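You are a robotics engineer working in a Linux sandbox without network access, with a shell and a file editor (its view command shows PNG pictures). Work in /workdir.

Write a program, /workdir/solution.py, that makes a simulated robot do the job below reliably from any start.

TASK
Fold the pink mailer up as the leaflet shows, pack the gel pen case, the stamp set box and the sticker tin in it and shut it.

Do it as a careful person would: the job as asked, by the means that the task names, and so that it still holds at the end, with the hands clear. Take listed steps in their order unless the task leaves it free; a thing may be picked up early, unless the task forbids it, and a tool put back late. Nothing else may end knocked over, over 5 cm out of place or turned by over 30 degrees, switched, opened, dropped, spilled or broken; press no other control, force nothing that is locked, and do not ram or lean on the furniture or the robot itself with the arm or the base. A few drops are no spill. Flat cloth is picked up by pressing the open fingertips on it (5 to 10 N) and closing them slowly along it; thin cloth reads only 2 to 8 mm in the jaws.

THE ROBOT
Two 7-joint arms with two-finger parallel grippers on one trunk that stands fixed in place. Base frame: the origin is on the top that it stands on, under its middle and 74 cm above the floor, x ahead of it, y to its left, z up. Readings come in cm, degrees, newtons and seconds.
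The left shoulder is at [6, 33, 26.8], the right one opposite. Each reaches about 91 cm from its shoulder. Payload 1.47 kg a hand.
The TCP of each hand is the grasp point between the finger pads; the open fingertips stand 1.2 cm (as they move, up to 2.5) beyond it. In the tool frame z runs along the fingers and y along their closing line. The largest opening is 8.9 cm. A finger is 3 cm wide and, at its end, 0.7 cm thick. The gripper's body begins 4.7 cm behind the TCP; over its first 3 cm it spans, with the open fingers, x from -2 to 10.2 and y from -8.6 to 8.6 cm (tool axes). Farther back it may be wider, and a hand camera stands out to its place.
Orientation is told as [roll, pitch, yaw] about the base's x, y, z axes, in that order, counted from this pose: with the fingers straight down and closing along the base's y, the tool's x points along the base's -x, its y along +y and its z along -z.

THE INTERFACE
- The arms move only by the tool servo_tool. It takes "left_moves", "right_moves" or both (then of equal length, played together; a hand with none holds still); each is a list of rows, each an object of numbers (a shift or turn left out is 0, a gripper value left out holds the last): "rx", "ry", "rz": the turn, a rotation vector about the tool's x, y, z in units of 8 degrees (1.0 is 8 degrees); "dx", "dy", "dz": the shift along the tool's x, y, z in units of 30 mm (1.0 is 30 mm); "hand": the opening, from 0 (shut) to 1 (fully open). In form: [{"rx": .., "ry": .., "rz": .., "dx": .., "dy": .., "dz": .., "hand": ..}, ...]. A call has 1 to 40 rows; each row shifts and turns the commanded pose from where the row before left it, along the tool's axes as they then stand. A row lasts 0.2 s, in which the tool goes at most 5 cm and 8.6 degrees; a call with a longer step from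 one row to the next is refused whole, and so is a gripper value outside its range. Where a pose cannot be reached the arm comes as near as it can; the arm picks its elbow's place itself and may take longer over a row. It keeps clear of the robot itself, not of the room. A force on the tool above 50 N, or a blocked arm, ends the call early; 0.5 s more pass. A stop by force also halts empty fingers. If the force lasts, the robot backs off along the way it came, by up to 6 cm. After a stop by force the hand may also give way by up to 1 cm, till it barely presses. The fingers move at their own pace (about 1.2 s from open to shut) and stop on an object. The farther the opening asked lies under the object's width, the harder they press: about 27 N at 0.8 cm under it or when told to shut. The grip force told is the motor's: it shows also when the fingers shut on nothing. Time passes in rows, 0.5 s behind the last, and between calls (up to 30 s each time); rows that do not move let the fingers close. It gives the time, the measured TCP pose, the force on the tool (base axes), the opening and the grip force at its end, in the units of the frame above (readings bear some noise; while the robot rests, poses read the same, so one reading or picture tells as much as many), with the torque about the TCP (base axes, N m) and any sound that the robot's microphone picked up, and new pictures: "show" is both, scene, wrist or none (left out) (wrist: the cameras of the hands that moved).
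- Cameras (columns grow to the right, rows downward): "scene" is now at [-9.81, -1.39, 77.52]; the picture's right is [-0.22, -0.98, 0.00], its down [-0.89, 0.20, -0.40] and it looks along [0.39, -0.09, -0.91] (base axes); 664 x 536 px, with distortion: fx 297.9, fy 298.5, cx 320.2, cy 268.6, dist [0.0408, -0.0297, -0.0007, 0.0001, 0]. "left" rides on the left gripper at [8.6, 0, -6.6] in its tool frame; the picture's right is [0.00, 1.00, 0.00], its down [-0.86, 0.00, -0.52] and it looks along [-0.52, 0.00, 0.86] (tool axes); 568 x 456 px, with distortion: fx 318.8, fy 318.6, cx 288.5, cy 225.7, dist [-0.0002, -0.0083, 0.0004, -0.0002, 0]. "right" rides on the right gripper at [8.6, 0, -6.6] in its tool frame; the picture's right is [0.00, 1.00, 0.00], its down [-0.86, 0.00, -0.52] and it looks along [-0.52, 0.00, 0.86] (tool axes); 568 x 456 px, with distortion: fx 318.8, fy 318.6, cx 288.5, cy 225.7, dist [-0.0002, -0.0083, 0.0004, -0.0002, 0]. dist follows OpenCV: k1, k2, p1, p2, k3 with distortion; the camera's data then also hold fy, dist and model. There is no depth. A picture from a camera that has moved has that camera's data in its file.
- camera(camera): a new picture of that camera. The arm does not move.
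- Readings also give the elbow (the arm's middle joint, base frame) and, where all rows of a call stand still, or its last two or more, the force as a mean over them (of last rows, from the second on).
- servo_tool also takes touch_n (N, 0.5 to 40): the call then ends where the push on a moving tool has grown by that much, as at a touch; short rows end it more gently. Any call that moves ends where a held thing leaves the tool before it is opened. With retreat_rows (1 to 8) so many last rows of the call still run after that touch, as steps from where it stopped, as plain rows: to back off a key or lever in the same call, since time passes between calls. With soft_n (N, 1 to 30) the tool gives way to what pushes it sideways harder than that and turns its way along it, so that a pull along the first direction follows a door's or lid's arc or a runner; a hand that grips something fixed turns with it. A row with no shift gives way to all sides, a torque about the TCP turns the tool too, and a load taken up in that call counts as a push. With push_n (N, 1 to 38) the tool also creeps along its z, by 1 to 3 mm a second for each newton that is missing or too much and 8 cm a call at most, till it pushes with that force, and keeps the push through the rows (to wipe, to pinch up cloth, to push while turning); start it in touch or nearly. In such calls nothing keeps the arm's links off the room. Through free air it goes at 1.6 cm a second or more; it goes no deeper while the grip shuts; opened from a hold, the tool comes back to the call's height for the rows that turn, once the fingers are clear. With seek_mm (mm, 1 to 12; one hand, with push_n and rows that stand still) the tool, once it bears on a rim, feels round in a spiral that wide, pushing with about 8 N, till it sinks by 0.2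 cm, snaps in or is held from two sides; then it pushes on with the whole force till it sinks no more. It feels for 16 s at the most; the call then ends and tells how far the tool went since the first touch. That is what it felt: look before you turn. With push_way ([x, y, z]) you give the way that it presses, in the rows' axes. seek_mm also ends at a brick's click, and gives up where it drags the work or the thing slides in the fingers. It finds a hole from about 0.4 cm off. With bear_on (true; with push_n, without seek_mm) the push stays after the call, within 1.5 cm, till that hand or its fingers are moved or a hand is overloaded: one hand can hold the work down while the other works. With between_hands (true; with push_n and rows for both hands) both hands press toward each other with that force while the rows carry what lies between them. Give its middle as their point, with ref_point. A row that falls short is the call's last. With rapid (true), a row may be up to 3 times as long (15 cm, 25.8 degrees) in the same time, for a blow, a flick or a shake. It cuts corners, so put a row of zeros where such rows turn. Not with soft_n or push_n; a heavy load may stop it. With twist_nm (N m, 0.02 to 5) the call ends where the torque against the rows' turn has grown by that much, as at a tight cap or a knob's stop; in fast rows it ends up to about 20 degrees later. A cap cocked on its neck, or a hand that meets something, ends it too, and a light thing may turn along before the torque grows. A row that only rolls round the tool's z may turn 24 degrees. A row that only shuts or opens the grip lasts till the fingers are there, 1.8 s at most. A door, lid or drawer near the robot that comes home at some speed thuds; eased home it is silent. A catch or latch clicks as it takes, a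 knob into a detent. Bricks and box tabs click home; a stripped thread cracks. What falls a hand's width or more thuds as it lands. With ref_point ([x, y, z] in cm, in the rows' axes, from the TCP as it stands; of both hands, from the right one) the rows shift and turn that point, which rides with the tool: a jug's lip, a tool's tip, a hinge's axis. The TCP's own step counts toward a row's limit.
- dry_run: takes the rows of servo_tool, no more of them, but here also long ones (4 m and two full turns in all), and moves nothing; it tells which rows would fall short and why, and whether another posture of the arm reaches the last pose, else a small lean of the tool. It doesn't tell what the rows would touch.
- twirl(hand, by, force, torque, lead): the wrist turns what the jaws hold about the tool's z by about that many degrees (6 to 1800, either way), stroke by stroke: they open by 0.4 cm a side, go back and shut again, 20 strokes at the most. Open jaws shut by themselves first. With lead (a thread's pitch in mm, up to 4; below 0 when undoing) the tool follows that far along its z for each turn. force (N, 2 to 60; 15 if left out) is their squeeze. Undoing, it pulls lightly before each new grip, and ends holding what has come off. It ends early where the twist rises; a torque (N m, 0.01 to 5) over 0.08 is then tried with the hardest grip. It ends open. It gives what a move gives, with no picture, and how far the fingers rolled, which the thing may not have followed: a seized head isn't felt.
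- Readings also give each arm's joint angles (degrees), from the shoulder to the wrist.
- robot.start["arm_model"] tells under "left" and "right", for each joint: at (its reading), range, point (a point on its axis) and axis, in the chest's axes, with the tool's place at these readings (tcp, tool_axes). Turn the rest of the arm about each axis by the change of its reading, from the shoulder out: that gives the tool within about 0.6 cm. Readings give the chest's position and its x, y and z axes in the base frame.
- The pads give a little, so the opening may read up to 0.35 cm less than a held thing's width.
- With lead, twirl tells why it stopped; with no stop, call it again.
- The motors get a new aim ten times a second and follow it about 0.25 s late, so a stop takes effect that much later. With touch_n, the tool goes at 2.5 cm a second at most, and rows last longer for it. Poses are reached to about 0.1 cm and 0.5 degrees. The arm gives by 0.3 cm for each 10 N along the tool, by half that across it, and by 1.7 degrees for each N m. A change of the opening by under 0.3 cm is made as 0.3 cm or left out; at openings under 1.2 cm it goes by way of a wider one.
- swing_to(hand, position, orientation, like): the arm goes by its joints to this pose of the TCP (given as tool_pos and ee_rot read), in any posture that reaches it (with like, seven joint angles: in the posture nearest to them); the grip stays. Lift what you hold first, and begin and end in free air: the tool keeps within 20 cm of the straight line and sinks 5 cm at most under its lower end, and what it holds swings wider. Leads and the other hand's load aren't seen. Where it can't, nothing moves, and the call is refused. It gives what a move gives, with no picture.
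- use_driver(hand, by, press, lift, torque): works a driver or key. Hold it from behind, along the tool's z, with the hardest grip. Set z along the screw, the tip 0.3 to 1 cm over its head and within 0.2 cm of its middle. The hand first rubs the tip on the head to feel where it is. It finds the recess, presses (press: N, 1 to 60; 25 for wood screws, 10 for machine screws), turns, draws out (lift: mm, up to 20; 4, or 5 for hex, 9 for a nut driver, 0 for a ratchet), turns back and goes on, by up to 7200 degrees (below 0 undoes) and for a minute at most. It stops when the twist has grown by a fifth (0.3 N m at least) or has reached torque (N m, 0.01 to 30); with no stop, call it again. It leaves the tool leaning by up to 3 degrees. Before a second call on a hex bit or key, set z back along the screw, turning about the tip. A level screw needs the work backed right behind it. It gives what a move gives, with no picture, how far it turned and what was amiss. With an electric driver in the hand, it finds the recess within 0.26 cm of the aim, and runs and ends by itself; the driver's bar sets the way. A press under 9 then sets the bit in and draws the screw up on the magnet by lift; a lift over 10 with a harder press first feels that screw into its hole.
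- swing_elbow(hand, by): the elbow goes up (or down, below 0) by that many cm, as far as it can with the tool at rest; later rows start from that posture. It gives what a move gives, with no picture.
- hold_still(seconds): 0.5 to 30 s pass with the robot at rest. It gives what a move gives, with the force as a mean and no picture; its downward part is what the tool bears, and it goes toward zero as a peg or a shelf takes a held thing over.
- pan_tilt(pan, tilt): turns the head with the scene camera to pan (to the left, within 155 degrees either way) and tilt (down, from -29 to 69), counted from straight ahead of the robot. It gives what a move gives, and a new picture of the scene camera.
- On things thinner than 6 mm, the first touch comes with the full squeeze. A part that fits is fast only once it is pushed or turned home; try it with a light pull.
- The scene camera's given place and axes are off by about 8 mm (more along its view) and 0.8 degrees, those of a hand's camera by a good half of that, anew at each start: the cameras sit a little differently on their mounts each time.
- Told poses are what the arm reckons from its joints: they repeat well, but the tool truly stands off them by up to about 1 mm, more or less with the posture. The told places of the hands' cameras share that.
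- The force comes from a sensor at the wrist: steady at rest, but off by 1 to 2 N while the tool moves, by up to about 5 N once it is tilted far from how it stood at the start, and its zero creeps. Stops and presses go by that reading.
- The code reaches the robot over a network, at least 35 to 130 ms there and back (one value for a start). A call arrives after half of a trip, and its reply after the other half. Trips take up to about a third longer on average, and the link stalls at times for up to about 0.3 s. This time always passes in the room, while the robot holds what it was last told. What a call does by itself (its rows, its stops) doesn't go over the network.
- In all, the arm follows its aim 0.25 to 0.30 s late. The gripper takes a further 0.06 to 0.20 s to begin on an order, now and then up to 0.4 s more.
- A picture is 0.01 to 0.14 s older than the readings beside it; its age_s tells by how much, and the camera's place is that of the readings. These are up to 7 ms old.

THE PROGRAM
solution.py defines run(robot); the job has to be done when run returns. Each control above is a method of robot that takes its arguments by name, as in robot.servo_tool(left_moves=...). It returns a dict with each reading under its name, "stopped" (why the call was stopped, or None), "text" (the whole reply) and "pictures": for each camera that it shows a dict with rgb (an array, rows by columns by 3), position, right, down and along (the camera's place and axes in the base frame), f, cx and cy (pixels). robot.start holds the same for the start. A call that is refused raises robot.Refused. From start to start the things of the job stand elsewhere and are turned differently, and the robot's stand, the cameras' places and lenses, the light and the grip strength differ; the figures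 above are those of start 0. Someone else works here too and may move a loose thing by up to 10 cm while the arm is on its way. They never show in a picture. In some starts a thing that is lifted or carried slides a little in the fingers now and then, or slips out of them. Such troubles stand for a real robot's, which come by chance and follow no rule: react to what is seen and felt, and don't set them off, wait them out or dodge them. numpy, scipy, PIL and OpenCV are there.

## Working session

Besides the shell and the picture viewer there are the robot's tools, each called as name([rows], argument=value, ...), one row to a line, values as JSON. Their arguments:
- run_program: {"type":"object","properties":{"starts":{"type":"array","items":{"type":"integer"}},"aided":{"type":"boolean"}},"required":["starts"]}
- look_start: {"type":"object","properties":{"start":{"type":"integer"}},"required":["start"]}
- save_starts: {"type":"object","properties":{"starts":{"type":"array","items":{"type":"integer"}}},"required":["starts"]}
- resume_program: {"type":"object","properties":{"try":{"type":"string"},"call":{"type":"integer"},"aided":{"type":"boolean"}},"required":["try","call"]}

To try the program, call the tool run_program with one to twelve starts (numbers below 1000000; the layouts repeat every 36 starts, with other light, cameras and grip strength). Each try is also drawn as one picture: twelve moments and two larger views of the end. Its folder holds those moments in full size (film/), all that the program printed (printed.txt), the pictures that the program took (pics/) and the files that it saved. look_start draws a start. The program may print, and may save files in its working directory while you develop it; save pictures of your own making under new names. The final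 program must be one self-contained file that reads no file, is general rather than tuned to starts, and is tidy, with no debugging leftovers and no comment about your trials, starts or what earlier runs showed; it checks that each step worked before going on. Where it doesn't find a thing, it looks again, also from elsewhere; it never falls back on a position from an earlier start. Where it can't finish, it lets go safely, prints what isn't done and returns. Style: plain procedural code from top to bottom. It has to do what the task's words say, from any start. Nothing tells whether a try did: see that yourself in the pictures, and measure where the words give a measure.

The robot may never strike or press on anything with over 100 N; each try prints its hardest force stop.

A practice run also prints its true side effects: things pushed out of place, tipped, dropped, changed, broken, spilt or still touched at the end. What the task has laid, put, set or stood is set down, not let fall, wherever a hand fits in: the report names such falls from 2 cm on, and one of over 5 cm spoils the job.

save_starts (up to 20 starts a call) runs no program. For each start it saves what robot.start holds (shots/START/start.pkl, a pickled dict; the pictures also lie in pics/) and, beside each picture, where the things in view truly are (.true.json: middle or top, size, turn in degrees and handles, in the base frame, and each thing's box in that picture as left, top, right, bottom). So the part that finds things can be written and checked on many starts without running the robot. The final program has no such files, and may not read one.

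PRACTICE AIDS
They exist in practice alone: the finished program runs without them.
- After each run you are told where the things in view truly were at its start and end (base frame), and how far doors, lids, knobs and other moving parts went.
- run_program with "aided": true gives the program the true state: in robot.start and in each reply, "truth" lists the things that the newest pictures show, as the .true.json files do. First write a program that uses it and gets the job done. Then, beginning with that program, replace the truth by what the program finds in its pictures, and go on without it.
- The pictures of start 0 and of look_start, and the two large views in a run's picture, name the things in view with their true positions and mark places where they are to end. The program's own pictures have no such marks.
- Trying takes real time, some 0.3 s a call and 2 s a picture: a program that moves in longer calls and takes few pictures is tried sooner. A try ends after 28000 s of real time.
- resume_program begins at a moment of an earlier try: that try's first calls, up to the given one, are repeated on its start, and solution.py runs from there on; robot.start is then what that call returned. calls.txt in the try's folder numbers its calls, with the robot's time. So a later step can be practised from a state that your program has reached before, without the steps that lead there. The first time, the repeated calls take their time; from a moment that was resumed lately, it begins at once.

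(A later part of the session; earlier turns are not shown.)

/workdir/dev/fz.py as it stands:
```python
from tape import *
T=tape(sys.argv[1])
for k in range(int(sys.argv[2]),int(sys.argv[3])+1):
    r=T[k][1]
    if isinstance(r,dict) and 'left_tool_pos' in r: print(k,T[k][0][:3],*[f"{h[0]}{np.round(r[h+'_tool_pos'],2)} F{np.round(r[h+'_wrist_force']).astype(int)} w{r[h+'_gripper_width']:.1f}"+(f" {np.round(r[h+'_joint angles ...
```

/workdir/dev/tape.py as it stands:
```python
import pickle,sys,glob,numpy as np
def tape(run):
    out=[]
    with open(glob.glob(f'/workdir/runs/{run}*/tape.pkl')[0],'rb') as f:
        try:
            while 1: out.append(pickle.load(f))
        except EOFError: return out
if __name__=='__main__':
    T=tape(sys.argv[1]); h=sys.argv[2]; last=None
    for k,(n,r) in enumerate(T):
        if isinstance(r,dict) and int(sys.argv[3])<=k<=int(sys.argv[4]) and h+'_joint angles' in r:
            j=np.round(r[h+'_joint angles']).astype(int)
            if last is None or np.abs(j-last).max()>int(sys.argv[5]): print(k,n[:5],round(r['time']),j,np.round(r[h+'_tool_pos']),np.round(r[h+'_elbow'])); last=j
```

run_program(starts=[29,16,20,21,22,23], aided=true)

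```text
start 29: the program ran to its end; ended at 529 s after 285 calls; force stops 0; side effects: none; picture: runs/086_start29/film.png
truly, at the start (base frame, cm): pink mailer middle [27.9, -53.2, 0.2], turned 76.0 degrees; gel pen case middle [40.6, -8.1, 1.4], turned -77.0 degrees; stamp set box middle [32.3, -10.0, 1.5], turned -77.0 degrees; sticker tin middle [24.0, -11.9, 1.4], turned -77.0 degrees; pink mailer right front ear middle [39.4, -43.8, 0.2], turned to -0.0 degrees (shut 90.0, open 0.0); pink mailer front wall middle [36.7, -55.3, 0.2], turned to 0.0 degrees (shut 90.0, open 0.0); order board middle [32.3, -10.0, 0.3], turned -77.0 degrees; pink mailer right outer wall middle [31.0, -40.6, 0.2], turned to -0.0 degrees (shut 90.0, open 0.0); pink mailer right wall top middle [31.8, -37.0, 0.2], turned to 0.0 degrees (shut 90.0, open 0.0); pink mailer right inner wall middle [32.7, -33.5, 0.2], turned to 0.0 degrees (shut 90.0, open 0.0); pink mailer left front ear middle [33.8, -66.7, 0.2], turned to -0.0 degrees (shut 90.0, open 0.0); pink mailer left outer wall middle [24.9, -65.7, 0.2], turned to -0.0 degrees (shut 90.0, open 0.0); pink mailer left wall top middle [24.0, -69.3, 0.2], turned to 0.0 degrees (shut 90.0, open 0.0); burnisher middle [41.5, 19.0, 1.2], turned 94.0 degrees; pink mailer left inner wall middle [23.1, -72.8, 0.2], turned to 0.0 degrees (shut 90.0, open 0.0); pink mailer right lid wing middle [12.9, -38.3, 0.2], turned to 0.0 degrees (shut 90.0, open 0.0)
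truly, at the end (base frame, cm): pink mailer middle [33.4, -41.1, 0.2], turned 95.0 degrees; gel pen case middle [34.4, -41.1, 1.1], turned -85.0 degrees; stamp set box middle [33.9, -41.0, 2.8], turned -85.0 degrees; sticker tin middle [33.4, -41.1, 4.4], turned -85.0 degrees; pink mailer right wall top middle [32.6, -31.8, 6.9], turned to 88.8 degrees (shut 90.0, open 0.0); pink mailer right lid wing middle [32.5, -33.0, 4.2], turned to 96.7 degrees (shut 90.0, open 0.0); pink mailer right outer wall middle [32.6, -31.5, 3.5], turned to 89.6 degrees (shut 90.0, open 0.0); pink mailer right inner wall middle [32.6, -32.2, 3.6], turned to 90.6 degrees (shut 90.0, open 0.0); pink mailer lid middle [33.2, -41.1, 6.7], turned to 91.5 degrees (shut 90.0, open 0.0); pink mailer tuck flap middle [38.8, -40.6, 3.5], turned to 88.1 degrees (shut 90.0, open 0.0); pink mailer back wall middle [27.7, -41.6, 3.5], turned to 90.1 degrees (shut 90.0, open 0.0); pink mailer front wall middle [39.1, -40.6, 3.5], turned to 90.3 degrees (shut 90.0, open 0.0); pink mailer left wall top middle [34.2, -50.3, 6.9], turned to 85.8 degrees (shut 90.0, open 0.0); pink mailer left outer wall middle [34.2, -50.6, 3.5], turned to 89.6 degrees (shut 90.0, open 0.0); pink mailer left lid wing middle [33.9, -49.2, 4.2], turned to 98.2 degrees (shut 90.0, open 0.0); pink mailer left inner wall middle [34.2, -49.9, 3.6], turned to 93.5 degrees (shut 90.0, open 0.0)
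truly, parts that move: pink mailer right front ear turns from 90 (shut) to 0 (open) degrees: -0 at the start, -0 to 164.1 on the way, 89.5 at the end; pink mailer front wall turns from 90 (shut) to 0 (open) degrees: 0 at the start, -43.7 to 92.1 on the way, 90.3 at the end; pink mailer right outer wall turns from 90 (shut) to 0 (open) degrees: -0 at the start, -1.8 to 90.5 on the way, 89.6 at the end; pink mailer right wall top turns from 90 (shut) to 0 (open) degrees: 0 at the start, 0 to 89.4 on the way, 88.8 at the end; pink mailer right inner wall turns from 90 (shut) to 0 (open) degrees: 0 at the start, 0 to 108.8 on the way, 90.6 at the end; pink mailer left front ear turns from 90 (shut) to 0 (open) degrees: -0 at the start, -0 to 160.4 on the way, 89.5 at the end; pink mailer left outer wall turns from 90 (shut) to 0 (open) degrees: -0 at the start, -1.9 to 90.3 on the way, 89.6 at the end; pink mailer left wall top turns from 90 (shut) to 0 (open) degrees: 0 at the start, 0 to 86.8 on the way, 85.8 at the end
Done: the mailer is folded, packed and shut.

start 16: the program ran to its end; ended at 305 s after 165 calls; force stops 1, the hardest at 58 N; side effects: none; picture: runs/086_start16/film.png
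truly, at the start (base frame, cm): pink mailer middle [28.4, -55.3, 0.2], turned 82.0 degrees; gel pen case middle [26.4, -6.5, 1.4], turned -4.0 degrees; pink mailer inside top [28.0, -55.2, 0.3], turned 82.0 degrees; stamp set box middle [25.8, -14.9, 1.5], turned -4.0 degrees; sticker tin middle [25.1, -23.4, 1.4], turned -4.0 degrees; pink mailer front wall middle [37.4, -56.5, 0.2], turned to 0.0 degrees (shut 90.0, open 0.0); pink mailer right front ear middle [38.8, -44.8, 0.2], turned to -0.0 degrees (shut 90.0, open 0.0); pink mailer right outer wall middle [30.1, -42.4, 0.2], turned to -0.0 degrees (shut 90.0, open 0.0); order board middle [25.8, -14.9, 0.3], turned -4.0 degrees; pink mailer right wall top middle [30.6, -38.8, 0.2], turned to 0.0 degrees (shut 90.0, open 0.0); pink mailer left front ear middle [35.7, -68.2, 0.2], turned to -0.0 degrees (shut 90.0, open 0.0); pink mailer right inner wall middle [31.1, -35.2, 0.2], turned to 0.0 degrees (shut 90.0, open 0.0); pink mailer left outer wall middle [26.6, -68.1, 0.2], turned to -0.0 degrees (shut 90.0, open 0.0); burnisher middle [41.5, 19.0, 1.2], turned 94.0 degrees; pink mailer left wall top middle [26.1, -71.8, 0.2], turned to 0.0 degrees (shut 90.0, open 0.0); pink mailer left inner wall middle [25.6, -75.3, 0.2], turned to 0.0 degrees (shut 90.0, open 0.0)
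truly, at the end (base frame, cm): pink mailer middle [43.8, -31.0, 0.2], turned 81.0 degrees; gel pen case middle [26.4, -6.5, 1.4], turned -4.0 degrees; pink mailer inside top [43.4, -30.9, 0.3], turned 81.0 degrees; stamp set box middle [25.8, -14.9, 1.5], turned -4.0 degrees; sticker tin middle [25.1, -23.4, 1.4], turned -4.0 degrees; pink mailer right lid wing middle [37.7, -18.9, 12.1], turned to 1.2 degrees (shut 90.0, open 0.0); pink mailer left lid wing middle [34.1, -40.5, 12.1], turned to -1.0 degrees (shut 90.0, open 0.0); pink mailer tuck flap middle [32.9, -29.2, 20.1], turned to 0.0 degrees (shut 90.0, open 0.0); pink mailer right inner wall middle [45.7, -19.2, 7.7], turned to 39.6 degrees (shut 90.0, open 0.0); pink mailer lid middle [35.9, -29.7, 12.1], turned to -18.8 degrees (shut 90.0, open 0.0); pink mailer left wall top middle [42.3, -40.1, 6.9], turned to 87.1 degrees (shut 90.0, open 0.0); pink mailer right wall top middle [46.1, -16.8, 5.1], turned to 54.4 degrees (shut 90.0, open 0.0); pink mailer right front ear middle [48.6, -22.3, 3.5], turned to 88.8 degrees (shut 90.0, open 0.0); pink mailer left inner wall middle [42.4, -39.8, 3.6], turned to 92.3 degrees (shut 90.0, open 0.0); pink mailer right back ear middle [42.0, -21.4, 3.5], turned to 91.9 degrees (shut 90.0, open 0.0); pink mailer left outer wall middle [42.2, -40.5, 3.5], turned to 89.6 degrees (shut 90.0, open 0.0)
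truly, parts that move: pink mailer front wall turns from 90 (shut) to 0 (open) degrees: 0 at the start, -43.8 to 89.9 on the way, 87.5 at the end; pink mailer right front ear turns from 90 (shut) to 0 (open) degrees: -0 at the start, -0 to 161.6 on the way, 88.8 at the end; pink mailer right outer wall turns from 90 (shut) to 0 (open) degrees: -0 at the start, -1.5 to 89.1 on the way, 42.3 at the end; pink mailer right wall top turns from 90 (shut) to 0 (open) degrees: 0 at the start, 0 to 86.4 on the way, 54.4 at the end; pink mailer left front ear turns from 90 (shut) to 0 (open) degrees: -0 at the start, -0 to 158.4 on the way, 89.5 at the end; pink mailer right inner wall turns from 90 (shut) to 0 (open) degrees: 0 at the start, 0 to 85.3 on the way, 39.6 at the end; pink mailer left outer wall turns from 90 (shut) to 0 (open) degrees: -0 at the start, -1.7 to 90.3 on the way, 89.6 at the end; pink mailer left wall top turns from 90 (shut) to 0 (open) degrees: 0 at the start, -0.1 to 88.3 on the way, 87.1 at the end
Not done: folding the mailer, packing it, shutting it; the left hand could not go its way.

start 20: the program ran to its end; ended at 514 s after 270 calls; force stops 0; side effects: none; picture: runs/086_start20/film.png
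truly, at the start (base frame, cm): pink mailer middle [30.3, -25.8, 0.2], turned 112.0 degrees; gel pen case middle [23.6, 29.6, 1.4], turned -2.0 degrees; pink mailer inside top [29.9, -25.9, 0.3], turned 112.0 degrees; stamp set box middle [23.4, 21.1, 1.5], turned -2.0 degrees; sticker tin middle [23.2, 12.6, 1.4], turned -2.0 degrees; pink mailer front wall middle [38.8, -22.4, 0.2], turned to 0.0 degrees (shut 90.0, open 0.0); order board middle [23.4, 21.1, 0.3], turned -2.0 degrees; pink mailer right front ear middle [34.3, -11.5, 0.2], turned to -0.0 degrees (shut 90.0, open 0.0); pink mailer left front ear middle [43.0, -33.5, 0.2], turned to -0.0 degrees (shut 90.0, open 0.0); pink mailer right outer wall middle [25.6, -13.7, 0.2], turned to -0.0 degrees (shut 90.0, open 0.0); pink mailer left outer wall middle [35.1, -37.8, 0.2], turned to -0.0 degrees (shut 90.0, open 0.0); pink mailer right wall top middle [24.2, -10.3, 0.2], turned to 0.0 degrees (shut 90.0, open 0.0); pink mailer left wall top middle [36.4, -41.3, 0.2], turned to 0.0 degrees (shut 90.0, open 0.0); pink mailer back wall middle [21.8, -29.1, 0.2], turned to -0.0 degrees (shut 90.0, open 0.0); pink mailer right inner wall middle [22.9, -6.9, 0.2], turned to 0.0 degrees (shut 90.0, open 0.0); pink mailer right back ear middle [17.6, -18.1, 0.2], turned to 0.0 degrees (shut 90.0, open 0.0)
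truly, at the end (base frame, cm): pink mailer middle [42.0, -20.4, 0.2], turned 86.0 degrees; gel pen case middle [43.0, -20.7, 1.1], turned 85.0 degrees; pink mailer inside top [41.6, -20.4, 0.3], turned 86.0 degrees; stamp set box middle [42.5, -20.6, 2.8], turned 86.0 degrees; sticker tin middle [41.9, -20.3, 4.4], turned -94.0 degrees; pink mailer right wall top middle [42.6, -11.1, 6.9], turned to 89.2 degrees (shut 90.0, open 0.0); pink mailer right lid wing middle [42.3, -12.1, 4.3], turned to 93.9 degrees (shut 90.0, open 0.0); pink mailer lid middle [41.8, -20.4, 6.7], turned to 91.5 degrees (shut 90.0, open 0.0); pink mailer right outer wall middle [42.7, -10.8, 3.5], turned to 89.6 degrees (shut 90.0, open 0.0); pink mailer right inner wall middle [42.6, -11.5, 3.6], turned to 90.1 degrees (shut 90.0, open 0.0); pink mailer left wall top middle [41.3, -29.6, 6.9], turned to 88.1 degrees (shut 90.0, open 0.0); pink mailer tuck flap middle [47.4, -20.8, 3.6], turned to 88.1 degrees (shut 90.0, open 0.0); pink mailer front wall middle [47.7, -20.8, 3.5], turned to 90.4 degrees (shut 90.0, open 0.0); pink mailer back wall middle [36.2, -20.0, 3.5], turned to 89.6 degrees (shut 90.0, open 0.0); pink mailer left outer wall middle [41.3, -30.0, 3.5], turned to 89.6 degrees (shut 90.0, open 0.0); pink mailer left lid wing middle [41.2, -28.4, 4.3], turned to 99.7 degrees (shut 90.0, open 0.0)
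truly, parts that move: pink mailer front wall turns from 90 (shut) to 0 (open) degrees: 0 at the start, -43.7 to 91.1 on the way, 90.4 at the end; pink mailer right front ear turns from 90 (shut) to 0 (open) degrees: -0 at the start, -0 to 164.1 on the way, 89.5 at the end; pink mailer left front ear turns from 90 (shut) to 0 (open) degrees: -0 at the start, -0 to 159.2 on the way, 89.5 at the end; pink mailer right outer wall turns from 90 (shut) to 0 (open) degrees: -0 at the start, -0.4 to 90.4 on the way, 89.6 at the end; pink mailer left outer wall turns from 90 (shut) to 0 (open) degrees: -0 at the start, -1.8 to 90.3 on the way, 89.6 at the end; pink mailer right wall top turns from 90 (shut) to 0 (open) degrees: 0 at the start, 0 to 90.1 on the way, 89.2 at the end; pink mailer left wall top turns from 90 (shut) to 0 (open) degrees: 0 at the start, 0 to 90.7 on the way, 88.1 at the end; pink mailer back wall turns from 90 (shut) to 0 (open) degrees: -0 at the start, -0 to 137.4 on the way, 89.6 at the end
Done: the mailer is folded, packed and shut.

start 21: the program ran to its end; ended at 380 s after 213 calls; force stops 1, the hardest at 50 N; side effects: none; picture: runs/086_start21/film.png
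truly, at the start (base frame, cm): pink mailer middle [25.7, -21.1, 0.2], turned 62.0 degrees; gel pen case middle [5.8, 17.4, 1.4], turned 91.0 degrees; pink mailer inside top [25.3, -20.9, 0.3], turned 62.0 degrees; stamp set box middle [14.3, 17.6, 1.5], turned 91.0 degrees; sticker tin middle [22.8, 17.8, 1.4], turned 91.0 degrees; pink mailer right inner wall middle [35.1, -3.2, 0.2], turned to 0.0 degrees (shut 90.0, open 0.0); pink mailer front wall middle [33.7, -25.3, 0.2], turned to 0.0 degrees (shut 90.0, open 0.0); pink mailer right front ear middle [39.1, -14.8, 0.2], turned to -0.0 degrees (shut 90.0, open 0.0); pink mailer right wall top middle [33.4, -6.4, 0.2], turned to 0.0 degrees (shut 90.0, open 0.0); pink mailer left front ear middle [28.1, -35.7, 0.2], turned to -0.0 degrees (shut 90.0, open 0.0); pink mailer right outer wall middle [31.7, -9.6, 0.2], turned to -0.0 degrees (shut 90.0, open 0.0); pink mailer left outer wall middle [19.6, -32.5, 0.2], turned to -0.0 degrees (shut 90.0, open 0.0); order board middle [14.3, 17.6, 0.3], turned 91.0 degrees; pink mailer right back ear middle [23.2, -6.5, 0.2], turned to 0.0 degrees (shut 90.0, open 0.0); pink mailer back wall middle [17.6, -16.8, 0.2], turned to -0.0 degrees (shut 90.0, open 0.0); pink mailer left wall top middle [17.9, -35.8, 0.2], turned to 0.0 degrees (shut 90.0, open 0.0)
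truly, at the end (base frame, cm): pink mailer middle [33.2, -27.5, 0.2], turned 90.0 degrees; gel pen case middle [5.8, 17.4, 1.4], turned 91.0 degrees; pink mailer inside top [32.8, -27.5, 0.3], turned 90.0 degrees; stamp set box middle [14.3, 17.6, 1.5], turned 91.0 degrees; sticker tin middle [22.8, 17.8, 1.4], turned 91.0 degrees; order board middle [14.3, 17.6, 0.3], turned 91.0 degrees; burnisher middle [31.5, 54.0, 1.2], turned 94.0 degrees; pink mailer right lid wing middle [25.8, -16.6, 12.3], turned to 1.1 degrees (shut 90.0, open 0.0); caddy middle [16.5, 58.0, 1.8], turned 90.0 degrees; pink mailer right wall top middle [33.2, -18.2, 6.9], turned to 88.5 degrees (shut 90.0, open 0.0); pink mailer right outer wall middle [33.2, -17.9, 3.5], turned to 89.6 degrees (shut 90.0, open 0.0); pink mailer right front ear middle [36.4, -18.2, 3.4], turned to 89.5 degrees (shut 90.0, open 0.0); mailer leaflet middle [-24.6, -11.6, 13.3], turned 103.0 degrees
truly, parts that move: pink mailer right inner wall turns from 90 (shut) to 0 (open) degrees: 0 at the start, 0 to 109.8 on the way, 90.9 at the end; pink mailer front wall turns from 90 (shut) to 0 (open) degrees: 0 at the start, -42.4 to 90 on the way, 89.1 at the end; pink mailer right front ear turns from 90 (shut) to 0 (open) degrees: -0 at the start, -0 to 166.1 on the way, 89.5 at the end; pink mailer right wall top turns from 90 (shut) to 0 (open) degrees: 0 at the start, 0 to 88.5 on the way, 88.5 at the end; pink mailer left front ear turns from 90 (shut) to 0 (open) degrees: -0 at the start, -0 to 160.7 on the way, 89.5 at the end; pink mailer right outer wall turns from 90 (shut) to 0 (open) degrees: -0 at the start, -1 to 90.4 on the way, 89.6 at the end; pink mailer left outer wall turns from 90 (shut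) to 0 (open) degrees: -0 at the start, -1.2 to 90.3 on the way, 89.6 at the end; pink mailer right back ear turns from 90 (shut) to 0 (open) degrees: 0 at the start, 0 to 158.6 on the way, 89.5 at the end
Not done: packing it, shutting it; the gel pen case could not be packed.

start 22: the program ran to its end; ended at 552 s after 297 calls; force stops 0; side effects: none; picture: runs/086_start22/film.png
truly, at the start (base frame, cm): pink mailer middle [23.6, -15.5, 0.2], turned 121.0 degrees; gel pen case middle [26.2, 13.2, 1.4], turned -168.0 degrees; pink mailer inside top [23.3, -15.7, 0.3], turned 121.0 degrees; stamp set box middle [24.5, 21.5, 1.5], turned -168.0 degrees; sticker tin middle [22.7, 29.8, 1.4], turned -168.0 degrees; pink mailer front wall middle [31.4, -10.8, 0.2], turned to 0.0 degrees (shut 90.0, open 0.0); pink mailer left front ear middle [37.4, -21.0, 0.2], turned to -0.0 degrees (shut 90.0, open 0.0); pink mailer right front ear middle [25.2, -0.8, 0.2], turned to -0.0 degrees (shut 90.0, open 0.0); pink mailer left outer wall middle [30.3, -26.6, 0.2], turned to -0.0 degrees (shut 90.0, open 0.0); order board middle [24.5, 21.5, 0.3], turned -168.0 degrees; pink mailer left wall top middle [32.2, -29.8, 0.2], turned to 0.0 degrees (shut 90.0, open 0.0); pink mailer right outer wall middle [16.9, -4.4, 0.2], turned to -0.0 degrees (shut 90.0, open 0.0); pink mailer left inner wall middle [34.1, -32.9, 0.2], turned to 0.0 degrees (shut 90.0, open 0.0); pink mailer back wall middle [15.8, -20.2, 0.2], turned to -0.0 degrees (shut 90.0, open 0.0); pink mailer right wall top middle [15.0, -1.3, 0.2], turned to 0.0 degrees (shut 90.0, open 0.0); pink mailer left back ear middle [22.0, -30.3, 0.2], turned to 0.0 degrees (shut 90.0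, open 0.0)
truly, at the end (base frame, cm): pink mailer middle [38.4, -23.8, 0.2], turned 85.0 degrees; gel pen case middle [39.5, -23.8, 1.1], turned 85.0 degrees; pink mailer inside top [38.0, -23.7, 0.3], turned 85.0 degrees; stamp set box middle [39.1, -23.7, 2.8], turned 85.0 degrees; sticker tin middle [38.5, -24.1, 4.4], turned -96.0 degrees; pink mailer right wall top middle [39.3, -14.5, 6.9], turned to 88.1 degrees (shut 90.0, open 0.0); pink mailer right lid wing middle [38.9, -15.6, 4.3], turned to 95.6 degrees (shut 90.0, open 0.0); pink mailer right outer wall middle [39.3, -14.2, 3.5], turned to 89.6 degrees (shut 90.0, open 0.0); pink mailer right inner wall middle [39.2, -14.9, 3.6], turned to 91.2 degrees (shut 90.0, open 0.0); pink mailer lid middle [38.2, -23.7, 6.8], turned to 91.4 degrees (shut 90.0, open 0.0); pink mailer tuck flap middle [43.8, -24.3, 3.7], turned to 88.2 degrees (shut 90.0, open 0.0); pink mailer back wall middle [32.7, -23.2, 3.5], turned to 89.6 degrees (shut 90.0, open 0.0); pink mailer front wall middle [44.1, -24.3, 3.5], turned to 90.5 degrees (shut 90.0, open 0.0); pink mailer left wall top middle [37.6, -33.0, 6.9], turned to 88.0 degrees (shut 90.0, open 0.0); pink mailer left outer wall middle [37.5, -33.3, 3.5], turned to 89.6 degrees (shut 90.0, open 0.0); pink mailer left lid wing middle [37.4, -31.8, 4.3], turned to 98.3 degrees (shut 90.0, open 0.0)
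truly, parts that move: pink mailer front wall turns from 90 (shut) to 0 (open) degrees: 0 at the start, -43.4 to 91.1 on the way, 90.5 at the end; pink mailer left front ear turns from 90 (shut) to 0 (open) degrees: -0 at the start, -0 to 157.2 on the way, 89.5 at the end; pink mailer right front ear turns from 90 (shut) to 0 (open) degrees: -0 at the start, -0 to 164.7 on the way, 89.5 at the end; pink mailer left outer wall turns from 90 (shut) to 0 (open) degrees: -0 at the start, -1.8 to 90.3 on the way, 89.6 at the end; pink mailer left wall top turns from 90 (shut) to 0 (open) degrees: 0 at the start, 0 to 90.2 on the way, 88 at the end; pink mailer right outer wall turns from 90 (shut) to 0 (open) degrees: -0 at the start, -0.7 to 90.4 on the way, 89.6 at the end; pink mailer left inner wall turns from 90 (shut) to 0 (open) degrees: 0 at the start, 0 to 101.9 on the way, 91.3 at the end; pink mailer back wall turns from 90 (shut) to 0 (open) degrees: -0 at the start, -0 to 137.3 on the way, 89.6 at the end
Done: the mailer is folded, packed and shut.

start 23: the program ran to its end; ended at 559 s after 315 calls; force stops 0; side effects: none; picture: runs/086_start23/film.png
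truly, at the start (base frame, cm): pink mailer middle [23.2, -31.0, 0.2], turned 122.0 degrees; gel pen case middle [27.1, 6.7, 1.4], turned -155.0 degrees; pink mailer inside top [22.9, -31.2, 0.3], turned 122.0 degrees; stamp set box middle [23.6, 14.4, 1.5], turned -155.0 degrees; sticker tin middle [20.0, 22.1, 1.4], turned -155.0 degrees; pink mailer left front ear middle [37.1, -36.2, 0.2], turned to -0.0 degrees (shut 90.0, open 0.0); pink mailer left outer wall middle [30.1, -41.9, 0.2], turned to -0.0 degrees (shut 90.0, open 0.0); pink mailer left wall top middle [32.1, -45.1, 0.2], turned to 0.0 degrees (shut 90.0, open 0.0); order board middle [23.6, 14.4, 0.3], turned -155.0 degrees; pink mailer front wall middle [30.9, -26.1, 0.2], turned to 0.0 degrees (shut 90.0, open 0.0); pink mailer left inner wall middle [34.0, -48.1, 0.2], turned to 0.0 degrees (shut 90.0, open 0.0); pink mailer right front ear middle [24.5, -16.2, 0.2], turned to -0.0 degrees (shut 90.0, open 0.0); pink mailer back wall middle [15.5, -35.9, 0.2], turned to -0.0 degrees (shut 90.0, open 0.0); pink mailer right outer wall middle [16.3, -20.1, 0.2], turned to -0.0 degrees (shut 90.0, open 0.0); pink mailer right inner wall middle [12.4, -13.9, 0.2], turned to 0.0 degrees (shut 90.0, open 0.0); pink mailer right wall top middle [14.3, -16.9, 0.2], turned to 0.0 degrees (shut 90.0, open 0.0)
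truly, at the end (base frame, cm): pink mailer middle [38.6, -25.6, 0.2], turned 91.0 degrees; gel pen case middle [39.6, -25.7, 1.1], turned 90.0 degrees; pink mailer inside top [38.2, -25.7, 0.3], turned 91.0 degrees; stamp set box middle [39.0, -25.7, 2.8], turned 91.0 degrees; sticker tin middle [38.4, -25.7, 4.4], turned 91.0 degrees; pink mailer right wall top middle [38.4, -16.4, 6.9], turned to 88.3 degrees (shut 90.0, open 0.0); pink mailer right lid wing middle [38.3, -17.4, 4.2], turned to 95.7 degrees (shut 90.0, open 0.0); pink mailer lid middle [38.5, -25.7, 6.7], turned to 91.5 degrees (shut 90.0, open 0.0); pink mailer right inner wall middle [38.4, -16.8, 3.6], turned to 91.1 degrees (shut 90.0, open 0.0); pink mailer right outer wall middle [38.4, -16.0, 3.5], turned to 89.6 degrees (shut 90.0, open 0.0); pink mailer left wall top middle [38.7, -34.9, 6.9], turned to 87.7 degrees (shut 90.0, open 0.0); pink mailer tuck flap middle [44.0, -25.6, 3.5], turned to 88.1 degrees (shut 90.0, open 0.0); pink mailer back wall middle [32.9, -25.7, 3.5], turned to 90.3 degrees (shut 90.0, open 0.0); pink mailer front wall middle [44.3, -25.6, 3.5], turned to 90.1 degrees (shut 90.0, open 0.0); pink mailer left outer wall middle [38.8, -35.3, 3.5], turned to 89.6 degrees (shut 90.0, open 0.0); pink mailer left lid wing middle [38.5, -33.7, 4.2], turned to 99.4 degrees (shut 90.0, open 0.0)
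truly, parts that move: pink mailer left front ear turns from 90 (shut) to 0 (open) degrees: -0 at the start, -0 to 158.4 on the way, 89.5 at the end; pink mailer left outer wall turns from 90 (shut) to 0 (open) degrees: -0 at the start, -1.2 to 90.3 on the way, 89.6 at the end; pink mailer left wall top turns from 90 (shut) to 0 (open) degrees: 0 at the start, 0 to 89.6 on the way, 87.7 at the end; pink mailer front wall turns from 90 (shut) to 0 (open) degrees: 0 at the start, -43.4 to 91.1 on the way, 90.1 at the end; pink mailer left inner wall turns from 90 (shut) to 0 (open) degrees: 0 at the start, 0 to 111 on the way, 91.6 at the end; pink mailer right front ear turns from 90 (shut) to 0 (open) degrees: -0 at the start, -0 to 164.3 on the way, 89.5 at the end; pink mailer back wall turns from 90 (shut) to 0 (open) degrees: -0 at the start, -0 to 137 on the way, 90.3 at the end; pink mailer right outer wall turns from 90 (shut) to 0 (open) degrees: -0 at the start, -1.4 to 90.4 on the way, 89.6 at the end
Done: the mailer is folded, packed and shut.
```

```bash
cd /workdir/dev; python3 sm.py 086; tail -40 ../runs/086_start21/log.txt | cut -c1-250
```

```text
# 086_start16 [299s c162] Not done: folding the mailer, packing it, shutting it; the left hand could not go its way.
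   [42s c16] short: left 2.9 [ 54.6  51.3  36.6  54.3 -26.3  52.6  -5.2] row 13 (row 13: the arm would meet the other arm
   [42s c17] swing refused left it found no way there; nothing moved
      pressed 11 11 -0.25 0.83 (0.0 0.1 z0.2 y1 t0)
   [280s c147] side left width 1.95 clicks 0   clicks 0
   [299s c162] stopped: stopped in row 18 (left hand): the force on the tool passed its limit at 58 N 
   [299s c162] TROUBLE the left hand could not go its way
# 086_start20 [511s c268] Done: the mailer is folded, packed and shut.
   [42s c19] look r ok 0.96 moved(-1.0 0.0 0) | true (0.3 0.6 z0.2 y0 t0)
   [45s c21] look l ok 0.96 moved(0.4 1.1 1) | true (-0.1 -0.5 z0.2 y-0 t0)
      pressed 10 11 0.06 1.22 (-0.3 -0.0 z0.2 y0 t0)
   [306s c164]   item not seen 0.12
   [511s c268] stopped: stopped in row 3 (left hand): the held thing left the tool
# 086_start21 [380s c213] Not done: packing it, shutting it; the gel pen case could not be packed.
   [40s c19] look l ok 0.85 moved(-0.1 -0.4 -0) | true (0.4 0.5 z0.2 y0 t0)
   [68s c39] stopped: stopped in row 2 (left hand): the force on the tool passed its limit at 50 N 
      pressed 10 11 0.06 1.07 (-0.2 0.0 z0.2 y0 t0)
   [364s c197] stopped: stopped in row 36 (left hand): the arm was blocked (arm near the other arm)
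   [365s c198] short: right 9.2 [  53.3    9.5   31.9  119.2   -5.8   52.9 -164.1] row 2 (row 2: the arm would meet the other arm
   [366s c199] short: right 9.3 [  53.     8.1   32.2  118.1   -4.9   55.  -164.8] row 1 (row 1: the arm would meet the other arm
   [366s c199] no posture right [ 5.6 17.6 29. ]
   [367s c200] short: right 9.3 [  53.     8.2   32.2  118.1   -4.9   55.  -164.8] row 2 (row 2: the arm would meet the other arm
   [368s c201] short: right 9.3 [  53.     8.2   32.2  118.1   -4.9   55.  -164.8] row 1 (row 1: the arm would meet the other arm
   [368s c201] no posture right [ 5.6 17.6 29. ]
   [369s c202] short: right 9.3 [  53.     8.2   32.2  118.1   -4.9   55.  -164.8] row 2 (row 2: the arm would meet the other arm
   [370s c203] short: right 9.3 [  53.     8.2   32.2  118.1   -4.9   55.  -164.8] row 1 (row 1: the arm would meet the other arm
   [370s c203] no posture right [ 5.6 17.6 29. ]
   [371s c204] short: right 9.3 [  53.     8.2   32.2  118.1   -4.9   55.  -164.8] row 2 (row 2: the arm would meet the other arm
   [372s c205] short: right 9.3 [  53.     8.2   32.2  118.1   -4.9   55.  -164.8] row 1 (row 1: the arm would meet the other arm
   [372s c205] no posture right [ 5.6 17.6 29. ]
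   [373s c206] short: right 9.3 [  53.     8.2   32.2  118.1   -4.9   55.  -164.8] row 2 (row 2: the arm would meet the other arm
   [374s c207] short: right 9.3 [  53.     8.2   32.2  118.1   -4.9   55.  -164.8] row 1 (row 1: the arm would meet the other arm
   [374s c207] no posture right [ 5.6 17.6 29. ]
   [375s c208] short: right 9.3 [  53.     8.2   32.2  118.1   -4.9   55.  -164.8] row 2 (row 2: the arm would meet the other arm
   [376s c209] short: right 9.3 [  53.     8.2   32.2  118.1   -4.9   55.  -164.8] row 1 (row 1: the arm would meet the other arm
   [376s c209] no posture right [ 5.6 17.6 29. ]
   [377s c210] short: right 9.3 [  53.     8.2   32.2  118.1   -4.9   55.  -164.8] row 2 (row 2: the arm would meet the other arm
   [378s c211] short: right 9.3 [  53.     8.2   32.2  118.1   -4.9   55.  -164.8] row 1 (row 1: the arm would meet the other arm
   [378s c211] no posture right [ 5.6 17.6 29. ]
   [378s c211] TROUBLE the gel pen case could not be packed
   [380s c213] short: right 6.8 [  53.     8.2   32.2  118.1   -4.9   55.  -164.8] row 1 (row 1: the arm would meet the other arm
# 086_start22 [548s c295] Done: the mailer is folded, packed and shut.
   [147s c72] short: left 10.6 [  59.8   49.1  -72.3   67.2 -108.6  -94.6  175.5] row 2 (row 2: joint 6, 7 at its end (1 is at the shoulder)
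      pressed 10 10 0.04 0.9 (-0.3 -0.1 z0.2 y0 t0)
   [260s c131] side right width 1.68 clicks 0   clicks 2
   [328s c175]   item not seen 0.16
   [392s c213] stopped: stopped in row 11 (right hand): the held thing left the tool
   [392s c213]   put False 0.29 [-0.  0. -0.]
   [403s c221]   pick failed [0. 0. 0.]
# 086_start23 [556s c313] Done: the mailer is folded, packed and shut.
   [44s c21] short: left 8.5 [-36.1 -38.7 117.6 134.9 -10.6 -12.3 146.8] row 1 (row 1: the arm would meet the robot's body
   [45s c22] short: left 8.8 [-33.1 -35.4 114.4 135.3 -10.9  -9.5 144.9] row 1 (row 1: the arm would meet the other arm
   [48s c25] short: left 20.6 [-33.2 -35.5 114.5 135.1 -10.9  -9.4 144.9] row 2 (row 2: the arm would meet the other arm
   [76s c41] short: left 8.7 [-36.3 -37.6 121.2 135.5   5.1 -12.6 132.4] row 1 (row 1: the arm would meet the robot's body
   [77s c42] short: left 8.8 [-32.8 -34.9 117.2 135.6   5.1  -9.6 130.5] row 1 (row 1: the arm would meet the other arm
   [80s c45] short: left 20.3 [-32.8 -35.  117.1 135.6   5.1  -9.6 130.6] row 2 (row 2: the arm would meet the other arm
   [138s c81] short: left 20.0 [124.1  24.  -44.2 127.9 -26.3   4.9 149.6] row 2 (row 2: the arm would meet the other arm
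      pressed 10 12 0.07 1.09 (-0.1 0.0 z0.2 y1 t0)
   [363s c212]   item not seen 0.05
   [556s c313] stopped: stopped in row 3 (left hand): the held thing left the tool
# 086_start29 [528s c284] Done: the mailer is folded, packed and shut.
      pressed 10 15 0.1 1.05 (-0.0 -0.0 z0.5 y0 t0) front=92
   [332s c181]   item not seen 0.2
   [528s c284] short: left 3.0 [ 76.   30.5 -13.1  84.6  17.3  47.5 151.9] ["left joints allow a turn about the tool's z of: [360.0, -30.0]"]
[366s c199] short: right 9.3 [  53.     8.1   32.2  118.1   -4.9   55.  -164.8] ['right hand out of reach, approached as far as the arm can: row 1 (row 1: the arm would meet the other arm; short by 1.9 cm and 0.0 degrees)', "right joints allow a turn
[366s c199] no posture right [ 5.6 17.6 29. ]
[366s c199]   with right
[366s c199]   cross low 0 25.0
[367s c200] short: right 9.3 [  53.     8.2   32.2  118.1   -4.9   55.  -164.8] ['right hand out of reach, approached as far as the arm can: row 2 (row 2: the arm would meet the other arm; short by 1.9 cm and 6.0 degrees)', "right joints allow a turn
[367s c200]   cross high
[368s c201] short: right 9.3 [  53.     8.2   32.2  118.1   -4.9   55.  -164.8] ['right hand out of reach, approached as far as the arm can: row 1 (row 1: the arm would meet the other arm; short by 3.0 cm and 0.0 degrees)', "right joints allow a turn
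[368s c201] no posture right [ 5.6 17.6 29. ]
[368s c201]   with right
[368s c201]   cross low 0 25.0
[369s c202] short: right 9.3 [  53.     8.2   32.2  118.1   -4.9   55.  -164.8] ['right hand out of reach, approached as far as the arm can: row 2 (row 2: the arm would meet the other arm; short by 1.9 cm and 6.0 degrees)', "right joints allow a turn
[369s c202]   cross high
[370s c203] short: right 9.3 [  53.     8.2   32.2  118.1   -4.9   55.  -164.8] ['right hand out of reach, approached as far as the arm can: row 1 (row 1: the arm would meet the other arm; short by 3.0 cm and 0.0 degrees)', "right joints allow a turn
[370s c203] no posture right [ 5.6 17.6 29. ]
[370s c203]   with right
[370s c203]   cross low 0 25.0
[371s c204] short: right 9.3 [  53.     8.2   32.2  118.1   -4.9   55.  -164.8] ['right hand out of reach, approached as far as the arm can: row 2 (row 2: the arm would meet the other arm; short by 1.9 cm and 6.0 degrees)', "right joints allow a turn
[371s c204]   cross high
[372s c205] short: right 9.3 [  53.     8.2   32.2  118.1   -4.9   55.  -164.8] ['right hand out of reach, approached as far as the arm can: row 1 (row 1: the arm would meet the other arm; short by 3.0 cm and 0.0 degrees)', "right joints allow a turn
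[372s c205] no posture right [ 5.6 17.6 29. ]
[372s c205]   with right
[372s c205]   cross low 0 25.0
[373s c206] short: right 9.3 [  53.     8.2   32.2  118.1   -4.9   55.  -164.8] ['right hand out of reach, approached as far as the arm can: row 2 (row 2: the arm would meet the other arm; short by 1.9 cm and 6.0 degrees)', "right joints allow a turn
[373s c206]   cross high
[374s c207] short: right 9.3 [  53.     8.2   32.2  118.1   -4.9   55.  -164.8] ['right hand out of reach, approached as far as the arm can: row 1 (row 1: the arm would meet the other arm; short by 3.0 cm and 0.0 degrees)', "right joints allow a turn
[374s c207] no posture right [ 5.6 17.6 29. ]
[374s c207]   with right
[374s c207]   cross low 0 25.0
[375s c208] short: right 9.3 [  53.     8.2   32.2  118.1   -4.9   55.  -164.8] ['right hand out of reach, approached as far as the arm can: row 2 (row 2: the arm would meet the other arm; short by 1.9 cm and 6.0 degrees)', "right joints allow a turn
[375s c208]   cross high
[376s c209] short: right 9.3 [  53.     8.2   32.2  118.1   -4.9   55.  -164.8] ['right hand out of reach, approached as far as the arm can: row 1 (row 1: the arm would meet the other arm; short by 3.0 cm and 0.0 degrees)', "right joints allow a turn
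[376s c209] no posture right [ 5.6 17.6 29. ]
[376s c209]   with right
[376s c209]   cross low 0 25.0
[377s c210] short: right 9.3 [  53.     8.2   32.2  118.1   -4.9   55.  -164.8] ['right hand out of reach, approached as far as the arm can: row 2 (row 2: the arm would meet the other arm; short by 1.9 cm and 6.0 degrees)', "right joints allow a turn
[377s c210]   cross high
[378s c211] short: right 9.3 [  53.     8.2   32.2  118.1   -4.9   55.  -164.8] ['right hand out of reach, approached as far as the arm can: row 1 (row 1: the arm would meet the other arm; short by 3.0 cm and 0.0 degrees)', "right joints allow a turn
[378s c211] no posture right [ 5.6 17.6 29. ]
[378s c211] TROUBLE the gel pen case could not be packed
[380s c213] short: right 6.8 [  53.     8.2   32.2  118.1   -4.9   55.  -164.8] ['right hand out of reach, approached as far as the arm can: row 1 (row 1: the arm would meet the other arm; short by 2.3 cm and 0.0 degrees)', "right joints allow a turn
```

```bash
cd /workdir/dev; grep -v "^\[3[6-9]" ../runs/086_start21/log.txt | cut -c1-200 | tail -42; grep -n "36[0-5]s" ../runs/086_start21/log.txt | cut -c1-300
```

```text
[86s c51] look l ok 0.83 moved(-0.0 0.1 0) front=-0 | true (-0.2 -0.1 z0.2 y1 t0)
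[90s c53] look l ok 0.91 moved(-0.0 -0.0 0) front=0 | true (-0.2 -0.0 z0.2 y0 t0) front=0
[90s c53] calibrated 3 0.89 {'left': array([-0.2,  0.2, -0.2, -0. , -0.4, -0.2]), 'right': array([-0.1, -0.4,  0.2,  0.1,  0.2,  0.1])}
[90s c53] == raise_front right
[90s c53]   pin 0 18 0.0 -1.0
[97s c56] look r ok 0.86 moved(-0.3 -0.0 -0) front=3 | true (0.1 -0.0 z0.2 y1 t0) front=0
[104s c63] look r ok 0.92 moved(0.1 -0.2 -0) front=4 | true (0.2 0.1 z0.2 y-0 t0) front=0
[124s c75] plan tuck 8 [array([36., -9., -5.])] (np.float64(1.2), np.float64(6.0))
[131s c76]   tilt 0.0
[135s c77] == raise_back right
[137s c80] look l ok 0.95 moved(0.5 0.2 -0) | true (-0.4 -0.0 z0.2 y-0 t0)
[137s c80]   pin back 0
[155s c90]   tip 110 0.36 [-1. -1. 15.]
[156s c91]   tip 120 0.36 [-3.  1. 16.]
[157s c92]   tip 130 0.36 [-3. -0.  8.]
[174s c96] untwist left [ 149.  -62.  -78.   98.  129.  -74. -114.] [ 22. -12.  -1. 106.  24.  79.  13.]
[183s c100] look l ok 0.95 moved(-0.0 0.0 1) back=63 | true (-0.4 -0.0 z0.2 y-1 t0) back=66
[183s c100] plan inner 12 [array([ 33., -27.,   2.])] (np.float64(1.6), np.float64(6.0))
[188s c101]   tilt 0.0
[192s c104] look l ok 0.96 moved(-0.2 -0.1 -0) back=65 | true (-0.3 -0.0 z0.2 y-0 t0) back=66
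[192s c104] == fold_ears left
[217s c112] look l ok 0.91 moved(-0.1 0.1 0) back=79 | true (-0.2 -0.1 z0.3 y-0 t1) back=78
[217s c112] == take_ears left
[234s c127]   pressed 10 11 0.06 1.07
[239s c130] look r ok 0.82 moved(0.1 -0.1 -0) | true (-0.2 0.0 z0.2 y0 t0)
[239s c130] == bend_lid_back right
[251s c135] look r ok 0.92 moved(-0.1 -0.1 -0) lid=-24 | true (-0.3 -0.0 z0.2 y0 t0) back=82 lid=-16
[251s c135] == fold_ears right
[270s c142] look r ok 0.91 moved(-0.0 -0.0 -0) lid=-17 back=84 | true (-0.2 0.1 z0.2 y-0 t0) back=83 lid=-15
[276s c148]   pressed 4 9 0.06 0.86
[277s c149] == roll_side right
[293s c156] side right width 0.96 clicks 0
[303s c165]   clicks 2
[303s c165] == take_side right
[315s c174] look l ok 0.91 moved(0.2 0.1 0) lid=-17 | true (-0.2 -0.1 z0.2 y-0 t0) lid=-15
[315s c174] == roll_side left
[332s c181] side left width 0.91 clicks 0
[344s c191]   clicks 2
[345s c193] look l ok 0.91 moved(0.0 0.0 -0) lid=-15 | true (-0.2 -0.1 z0.2 y-0 t0) lid=-15
[348s c195] == pack_item gel pen case
[348s c195]   with right
[356s c196]   cross low 0 5.2
61:[364s c197] stopped: stopped in row 36 (left hand): the arm was blocked (arm near the other arm); the commanded pose is now the measured one
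62:[364s c197]   with right
63:[364s c197]   cross low 0 24.0
64:[365s c198] short: right 9.2 [  53.3    9.5   31.9  119.2   -5.8   52.9 -164.1] ['right hand out of reach, approached as far as the arm can: row 2 (row 2: the arm would meet the other arm; short by 0.7 cm and 2.0 degrees)', "right joints allow a turn about the tool's z of: [0.0, 0.0]", 'stops so 
65:[365s c198]   cross high
```

```bash
cd /workdir/dev; tail -28 ../runs/086_start16/log.txt | cut -c1-220; python3 fz.py 086_start16 128 163
```

```text
[93s c47] look l ok 0.95 moved(0.1 -0.4 1) | true (-0.1 0.0 z0.2 y-0 t0)
[93s c47]   pin back 0
[113s c61]   tip 110 0.48 [-2.  1. 18.]
[114s c62]   tip 120 0.48 [-5.  3. 20.]
[115s c63]   tip 130 0.48 [-2. -0.  6.]
[131s c68] look l ok 0.94 moved(-0.0 -0.1 -0) back=66 | true (-0.1 0.0 z0.2 y-1 t0) back=67
[131s c68] plan inner 10 [array([ 43., -30.,  -7.])] (np.float64(1.3), np.float64(5.0))
[136s c69]   tilt 0.0
[140s c72] look l ok 0.90 moved(-0.1 0.0 0) back=67 | true (-0.0 0.1 z0.2 y-0 t0) back=68
[140s c72] == fold_ears left
[164s c80] look l ok 0.90 moved(0.0 0.1 -1) back=78 | true (-0.0 0.0 z0.2 y-1 t0) back=77
[164s c80] == take_ears left
[187s c100]   pressed 11 11 -0.25 0.83
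[192s c103] look r ok 0.81 moved(-0.0 -0.4 -0) | true (0.0 0.1 z0.2 y1 t0)
[192s c103] == bend_lid_back right
[203s c108] look r ok 0.91 moved(-0.2 -0.0 -1) lid=-24 | true (-0.1 0.0 z0.2 y0 t0) lid=-22
[203s c108] == fold_ears right
[222s c115] look r ok 0.96 moved(0.1 -0.0 0) lid=-20 back=88 | true (-0.0 0.2 z0.2 y-0 t0) back=87 lid=-19
[222s c115] == roll_side right
[240s c122] side right width 0.97 clicks 0
[250s c131]   clicks 2
[250s c131] == take_side right
[263s c140] look l ok 0.92 moved(0.1 0.0 1) lid=-19 | true (-0.0 -0.0 z0.2 y-1 t0) lid=-19
[263s c140] == roll_side left
[280s c147] side left width 1.95 clicks 0
[293s c159]   clicks 0
[299s c162] stopped: stopped in row 18 (left hand): the force on the tool passed its limit at 58 N (the readings are from after the stop); the commanded pose is now the measured one
[299s c162] TROUBLE the left hand could not go its way
128 ser l[ 44.6  -21.39   3.3 ] F[-1  0  4] w0.3 r[ 42.68 -39.86   9.57] F[-3  0  8] w0.0
129 ser l[ 44.6  -21.39   3.29] F[ 0 -1  4] w0.3 r[ 42.8  -39.76   9.49] F[-8  1 20] w0.0
130 ser l[ 44.6  -21.39   3.28] F[ 0 -2  3] w0.3 r[ 42.81 -39.79   9.47] F[-9  1 23] w0.0
131 ser l[ 44.6  -21.39   3.28] F[-1  0  4] w0.3 r[ 42.68 -39.8   11.4 ] F[0 0 0] w0.0
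132 ser l[ 44.6  -21.37   3.27] F[-1 -1  4] w0.3 r[ 42.66 -39.79  11.8 ] F[0 0 0] w3.5
133 ser l[ 44.6  -21.37   3.27] F[-1 -1  3] w0.3 r[ 42.66 -39.79  11.81] F[0 0 0] w3.5
134 ser l[ 44.6  -21.36   3.26] F[-1  0  4] w0.3 r[ 42.65 -39.92   4.61] F[0 0 0] w3.5
135 ser l[ 44.6  -21.36   3.26] F[-1  0  4] w0.3 r[ 42.67 -39.83   4.75] F[0 0 0] w1.3
136 ser l[ 44.6  -21.37   3.26] F[-1 -1  4] w0.3 r[ 42.66 -39.78   4.74] F[0 2 0] w1.0
137 ser l[ 44.6  -21.4    3.26] F[-1  0  0] w3.0 r[ 42.67 -39.84   4.74] F[0 0 0] w1.0
138 ser l[ 44.53 -21.6   12.36] F[ 0 -1  0] w3.0 r[ 42.67 -39.83   4.74] F[0 0 0] w1.0
139 ser l[ 51.49 -13.62  24.13] F[-1  0  0] w0.0 r[ 42.67 -39.84   4.74] F[0 0 0] w1.0
141 ser l[47.29 -3.35 12.69] F[0 0 0] w0.0 r[ 42.67 -39.84   4.74] F[0 0 0] w1.0
142 ser l[47.29 -3.36 12.69] F[-1  0  0] w0.0 r[ 42.61 -40.47   6.24] F[ 0  0 -1] w1.0
143 ser l[46.77 -7.75  4.55] F[0 0 0] w0.0 r[ 42.6  -40.47   6.22] F[0 0 0] w1.0
144 ser l[46.76 -7.71  4.52] F[-1  1 -1] w0.0 r[ 42.71 -39.84   4.76] F[ 0 -1  1] w1.0
145 ser l[ 45.51 -16.73  12.15] F[-1  1  0] w5.0 r[ 42.69 -39.85   4.76] F[0 0 1] w1.0
146 ser l[ 45.07 -21.81   4.87] F[-3 -2  0] w2.0 r[ 42.74 -39.75   4.74] F[ 2  2 -1] w1.0
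147 ser l[ 45.07 -21.8    4.86] F[-3 -2  1] w1.9 r[ 42.74 -39.76   4.74] F[ 2  2 -1] w1.0
148 ser l[ 45.08 -21.81   4.83] F[-3 -1  4] w1.9 r[ 42.75 -39.77   4.74] F[ 2  2 -1] w1.0
149 ser l[ 45.12 -21.81   4.89] F[ 0 -1  1] w3.0 r[ 42.7  -39.84   4.74] F[0 1 0] w1.0
150 ser l[ 45.14 -21.52  11.32] F[-1  2  3] w1.3 r[ 42.67 -39.9    4.75] F[-1 -2  0] w1.0
151 ser l[ 45.14 -21.53  11.31] F[-1  3  3] w1.3 r[ 42.67 -39.9    4.75] F[-1 -2  0] w1.0
152 ser l[ 45.22 -21.39  10.28] F[-1  5  5] w1.3 r[ 42.7  -39.94   4.77] F[-1 -3  0] w1.0
153 ser l[ 45.26 -21.38   9.63] F[-1  6  5] w1.4 r[ 42.71 -39.97   4.77] F[-1 -4  0] w1.0
154 ser l[ 45.26 -21.37   9.  ] F[0 6 5] w1.4 r[ 42.71 -39.98   4.77] F[-1 -4  0] w1.0
155 ser l[ 45.31 -21.47   8.96] F[-4  8 13] w1.4 r[ 42.71 -40.04   4.76] F[ 0 -5  0] w1.0
156 ser l[ 45.34 -21.53   8.96] F[-6 11 20] w1.4 r[ 42.71 -40.06   4.75] F[ 0 -6  0] w1.0
157 ser l[ 45.34 -21.6    8.96] F[-6 11 23] w1.4 r[ 42.71 -40.09   4.76] F[ 0 -6  0] w1.0
158 ser l[ 45.35 -21.64   8.95] F[-8 12 26] w1.2 r[ 42.71 -40.07   4.75] F[ 0 -6  0] w1.0
159 ser l[ 45.21 -21.56  10.99] F[0 2 2] w1.0 r[ 42.68 -39.92   4.75] F[-1 -3  0] w1.0
160 ser l[ 45.18 -21.57  11.01] F[1 2 2] w1.0 r[ 42.67 -39.91   4.74] F[-1 -2  5] w1.0
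161 ser l[ 45.18 -21.57  11.01] F[1 2 2] w1.0 r[ 42.67 -39.91   4.74] F[-4 -2 11] w1.0
162 ser l[ 45.58 -22.36   8.87] F[-1  1  4] w3.3 r[ 42.96 -40.26   4.72] F[ 0 -3  0] w1.0
163 ser l[ 45.53 -22.5    8.77] F[-1  0  4] w4.1 r[ 42.87 -40.16   4.62] F[0 0 0] w3.4
```

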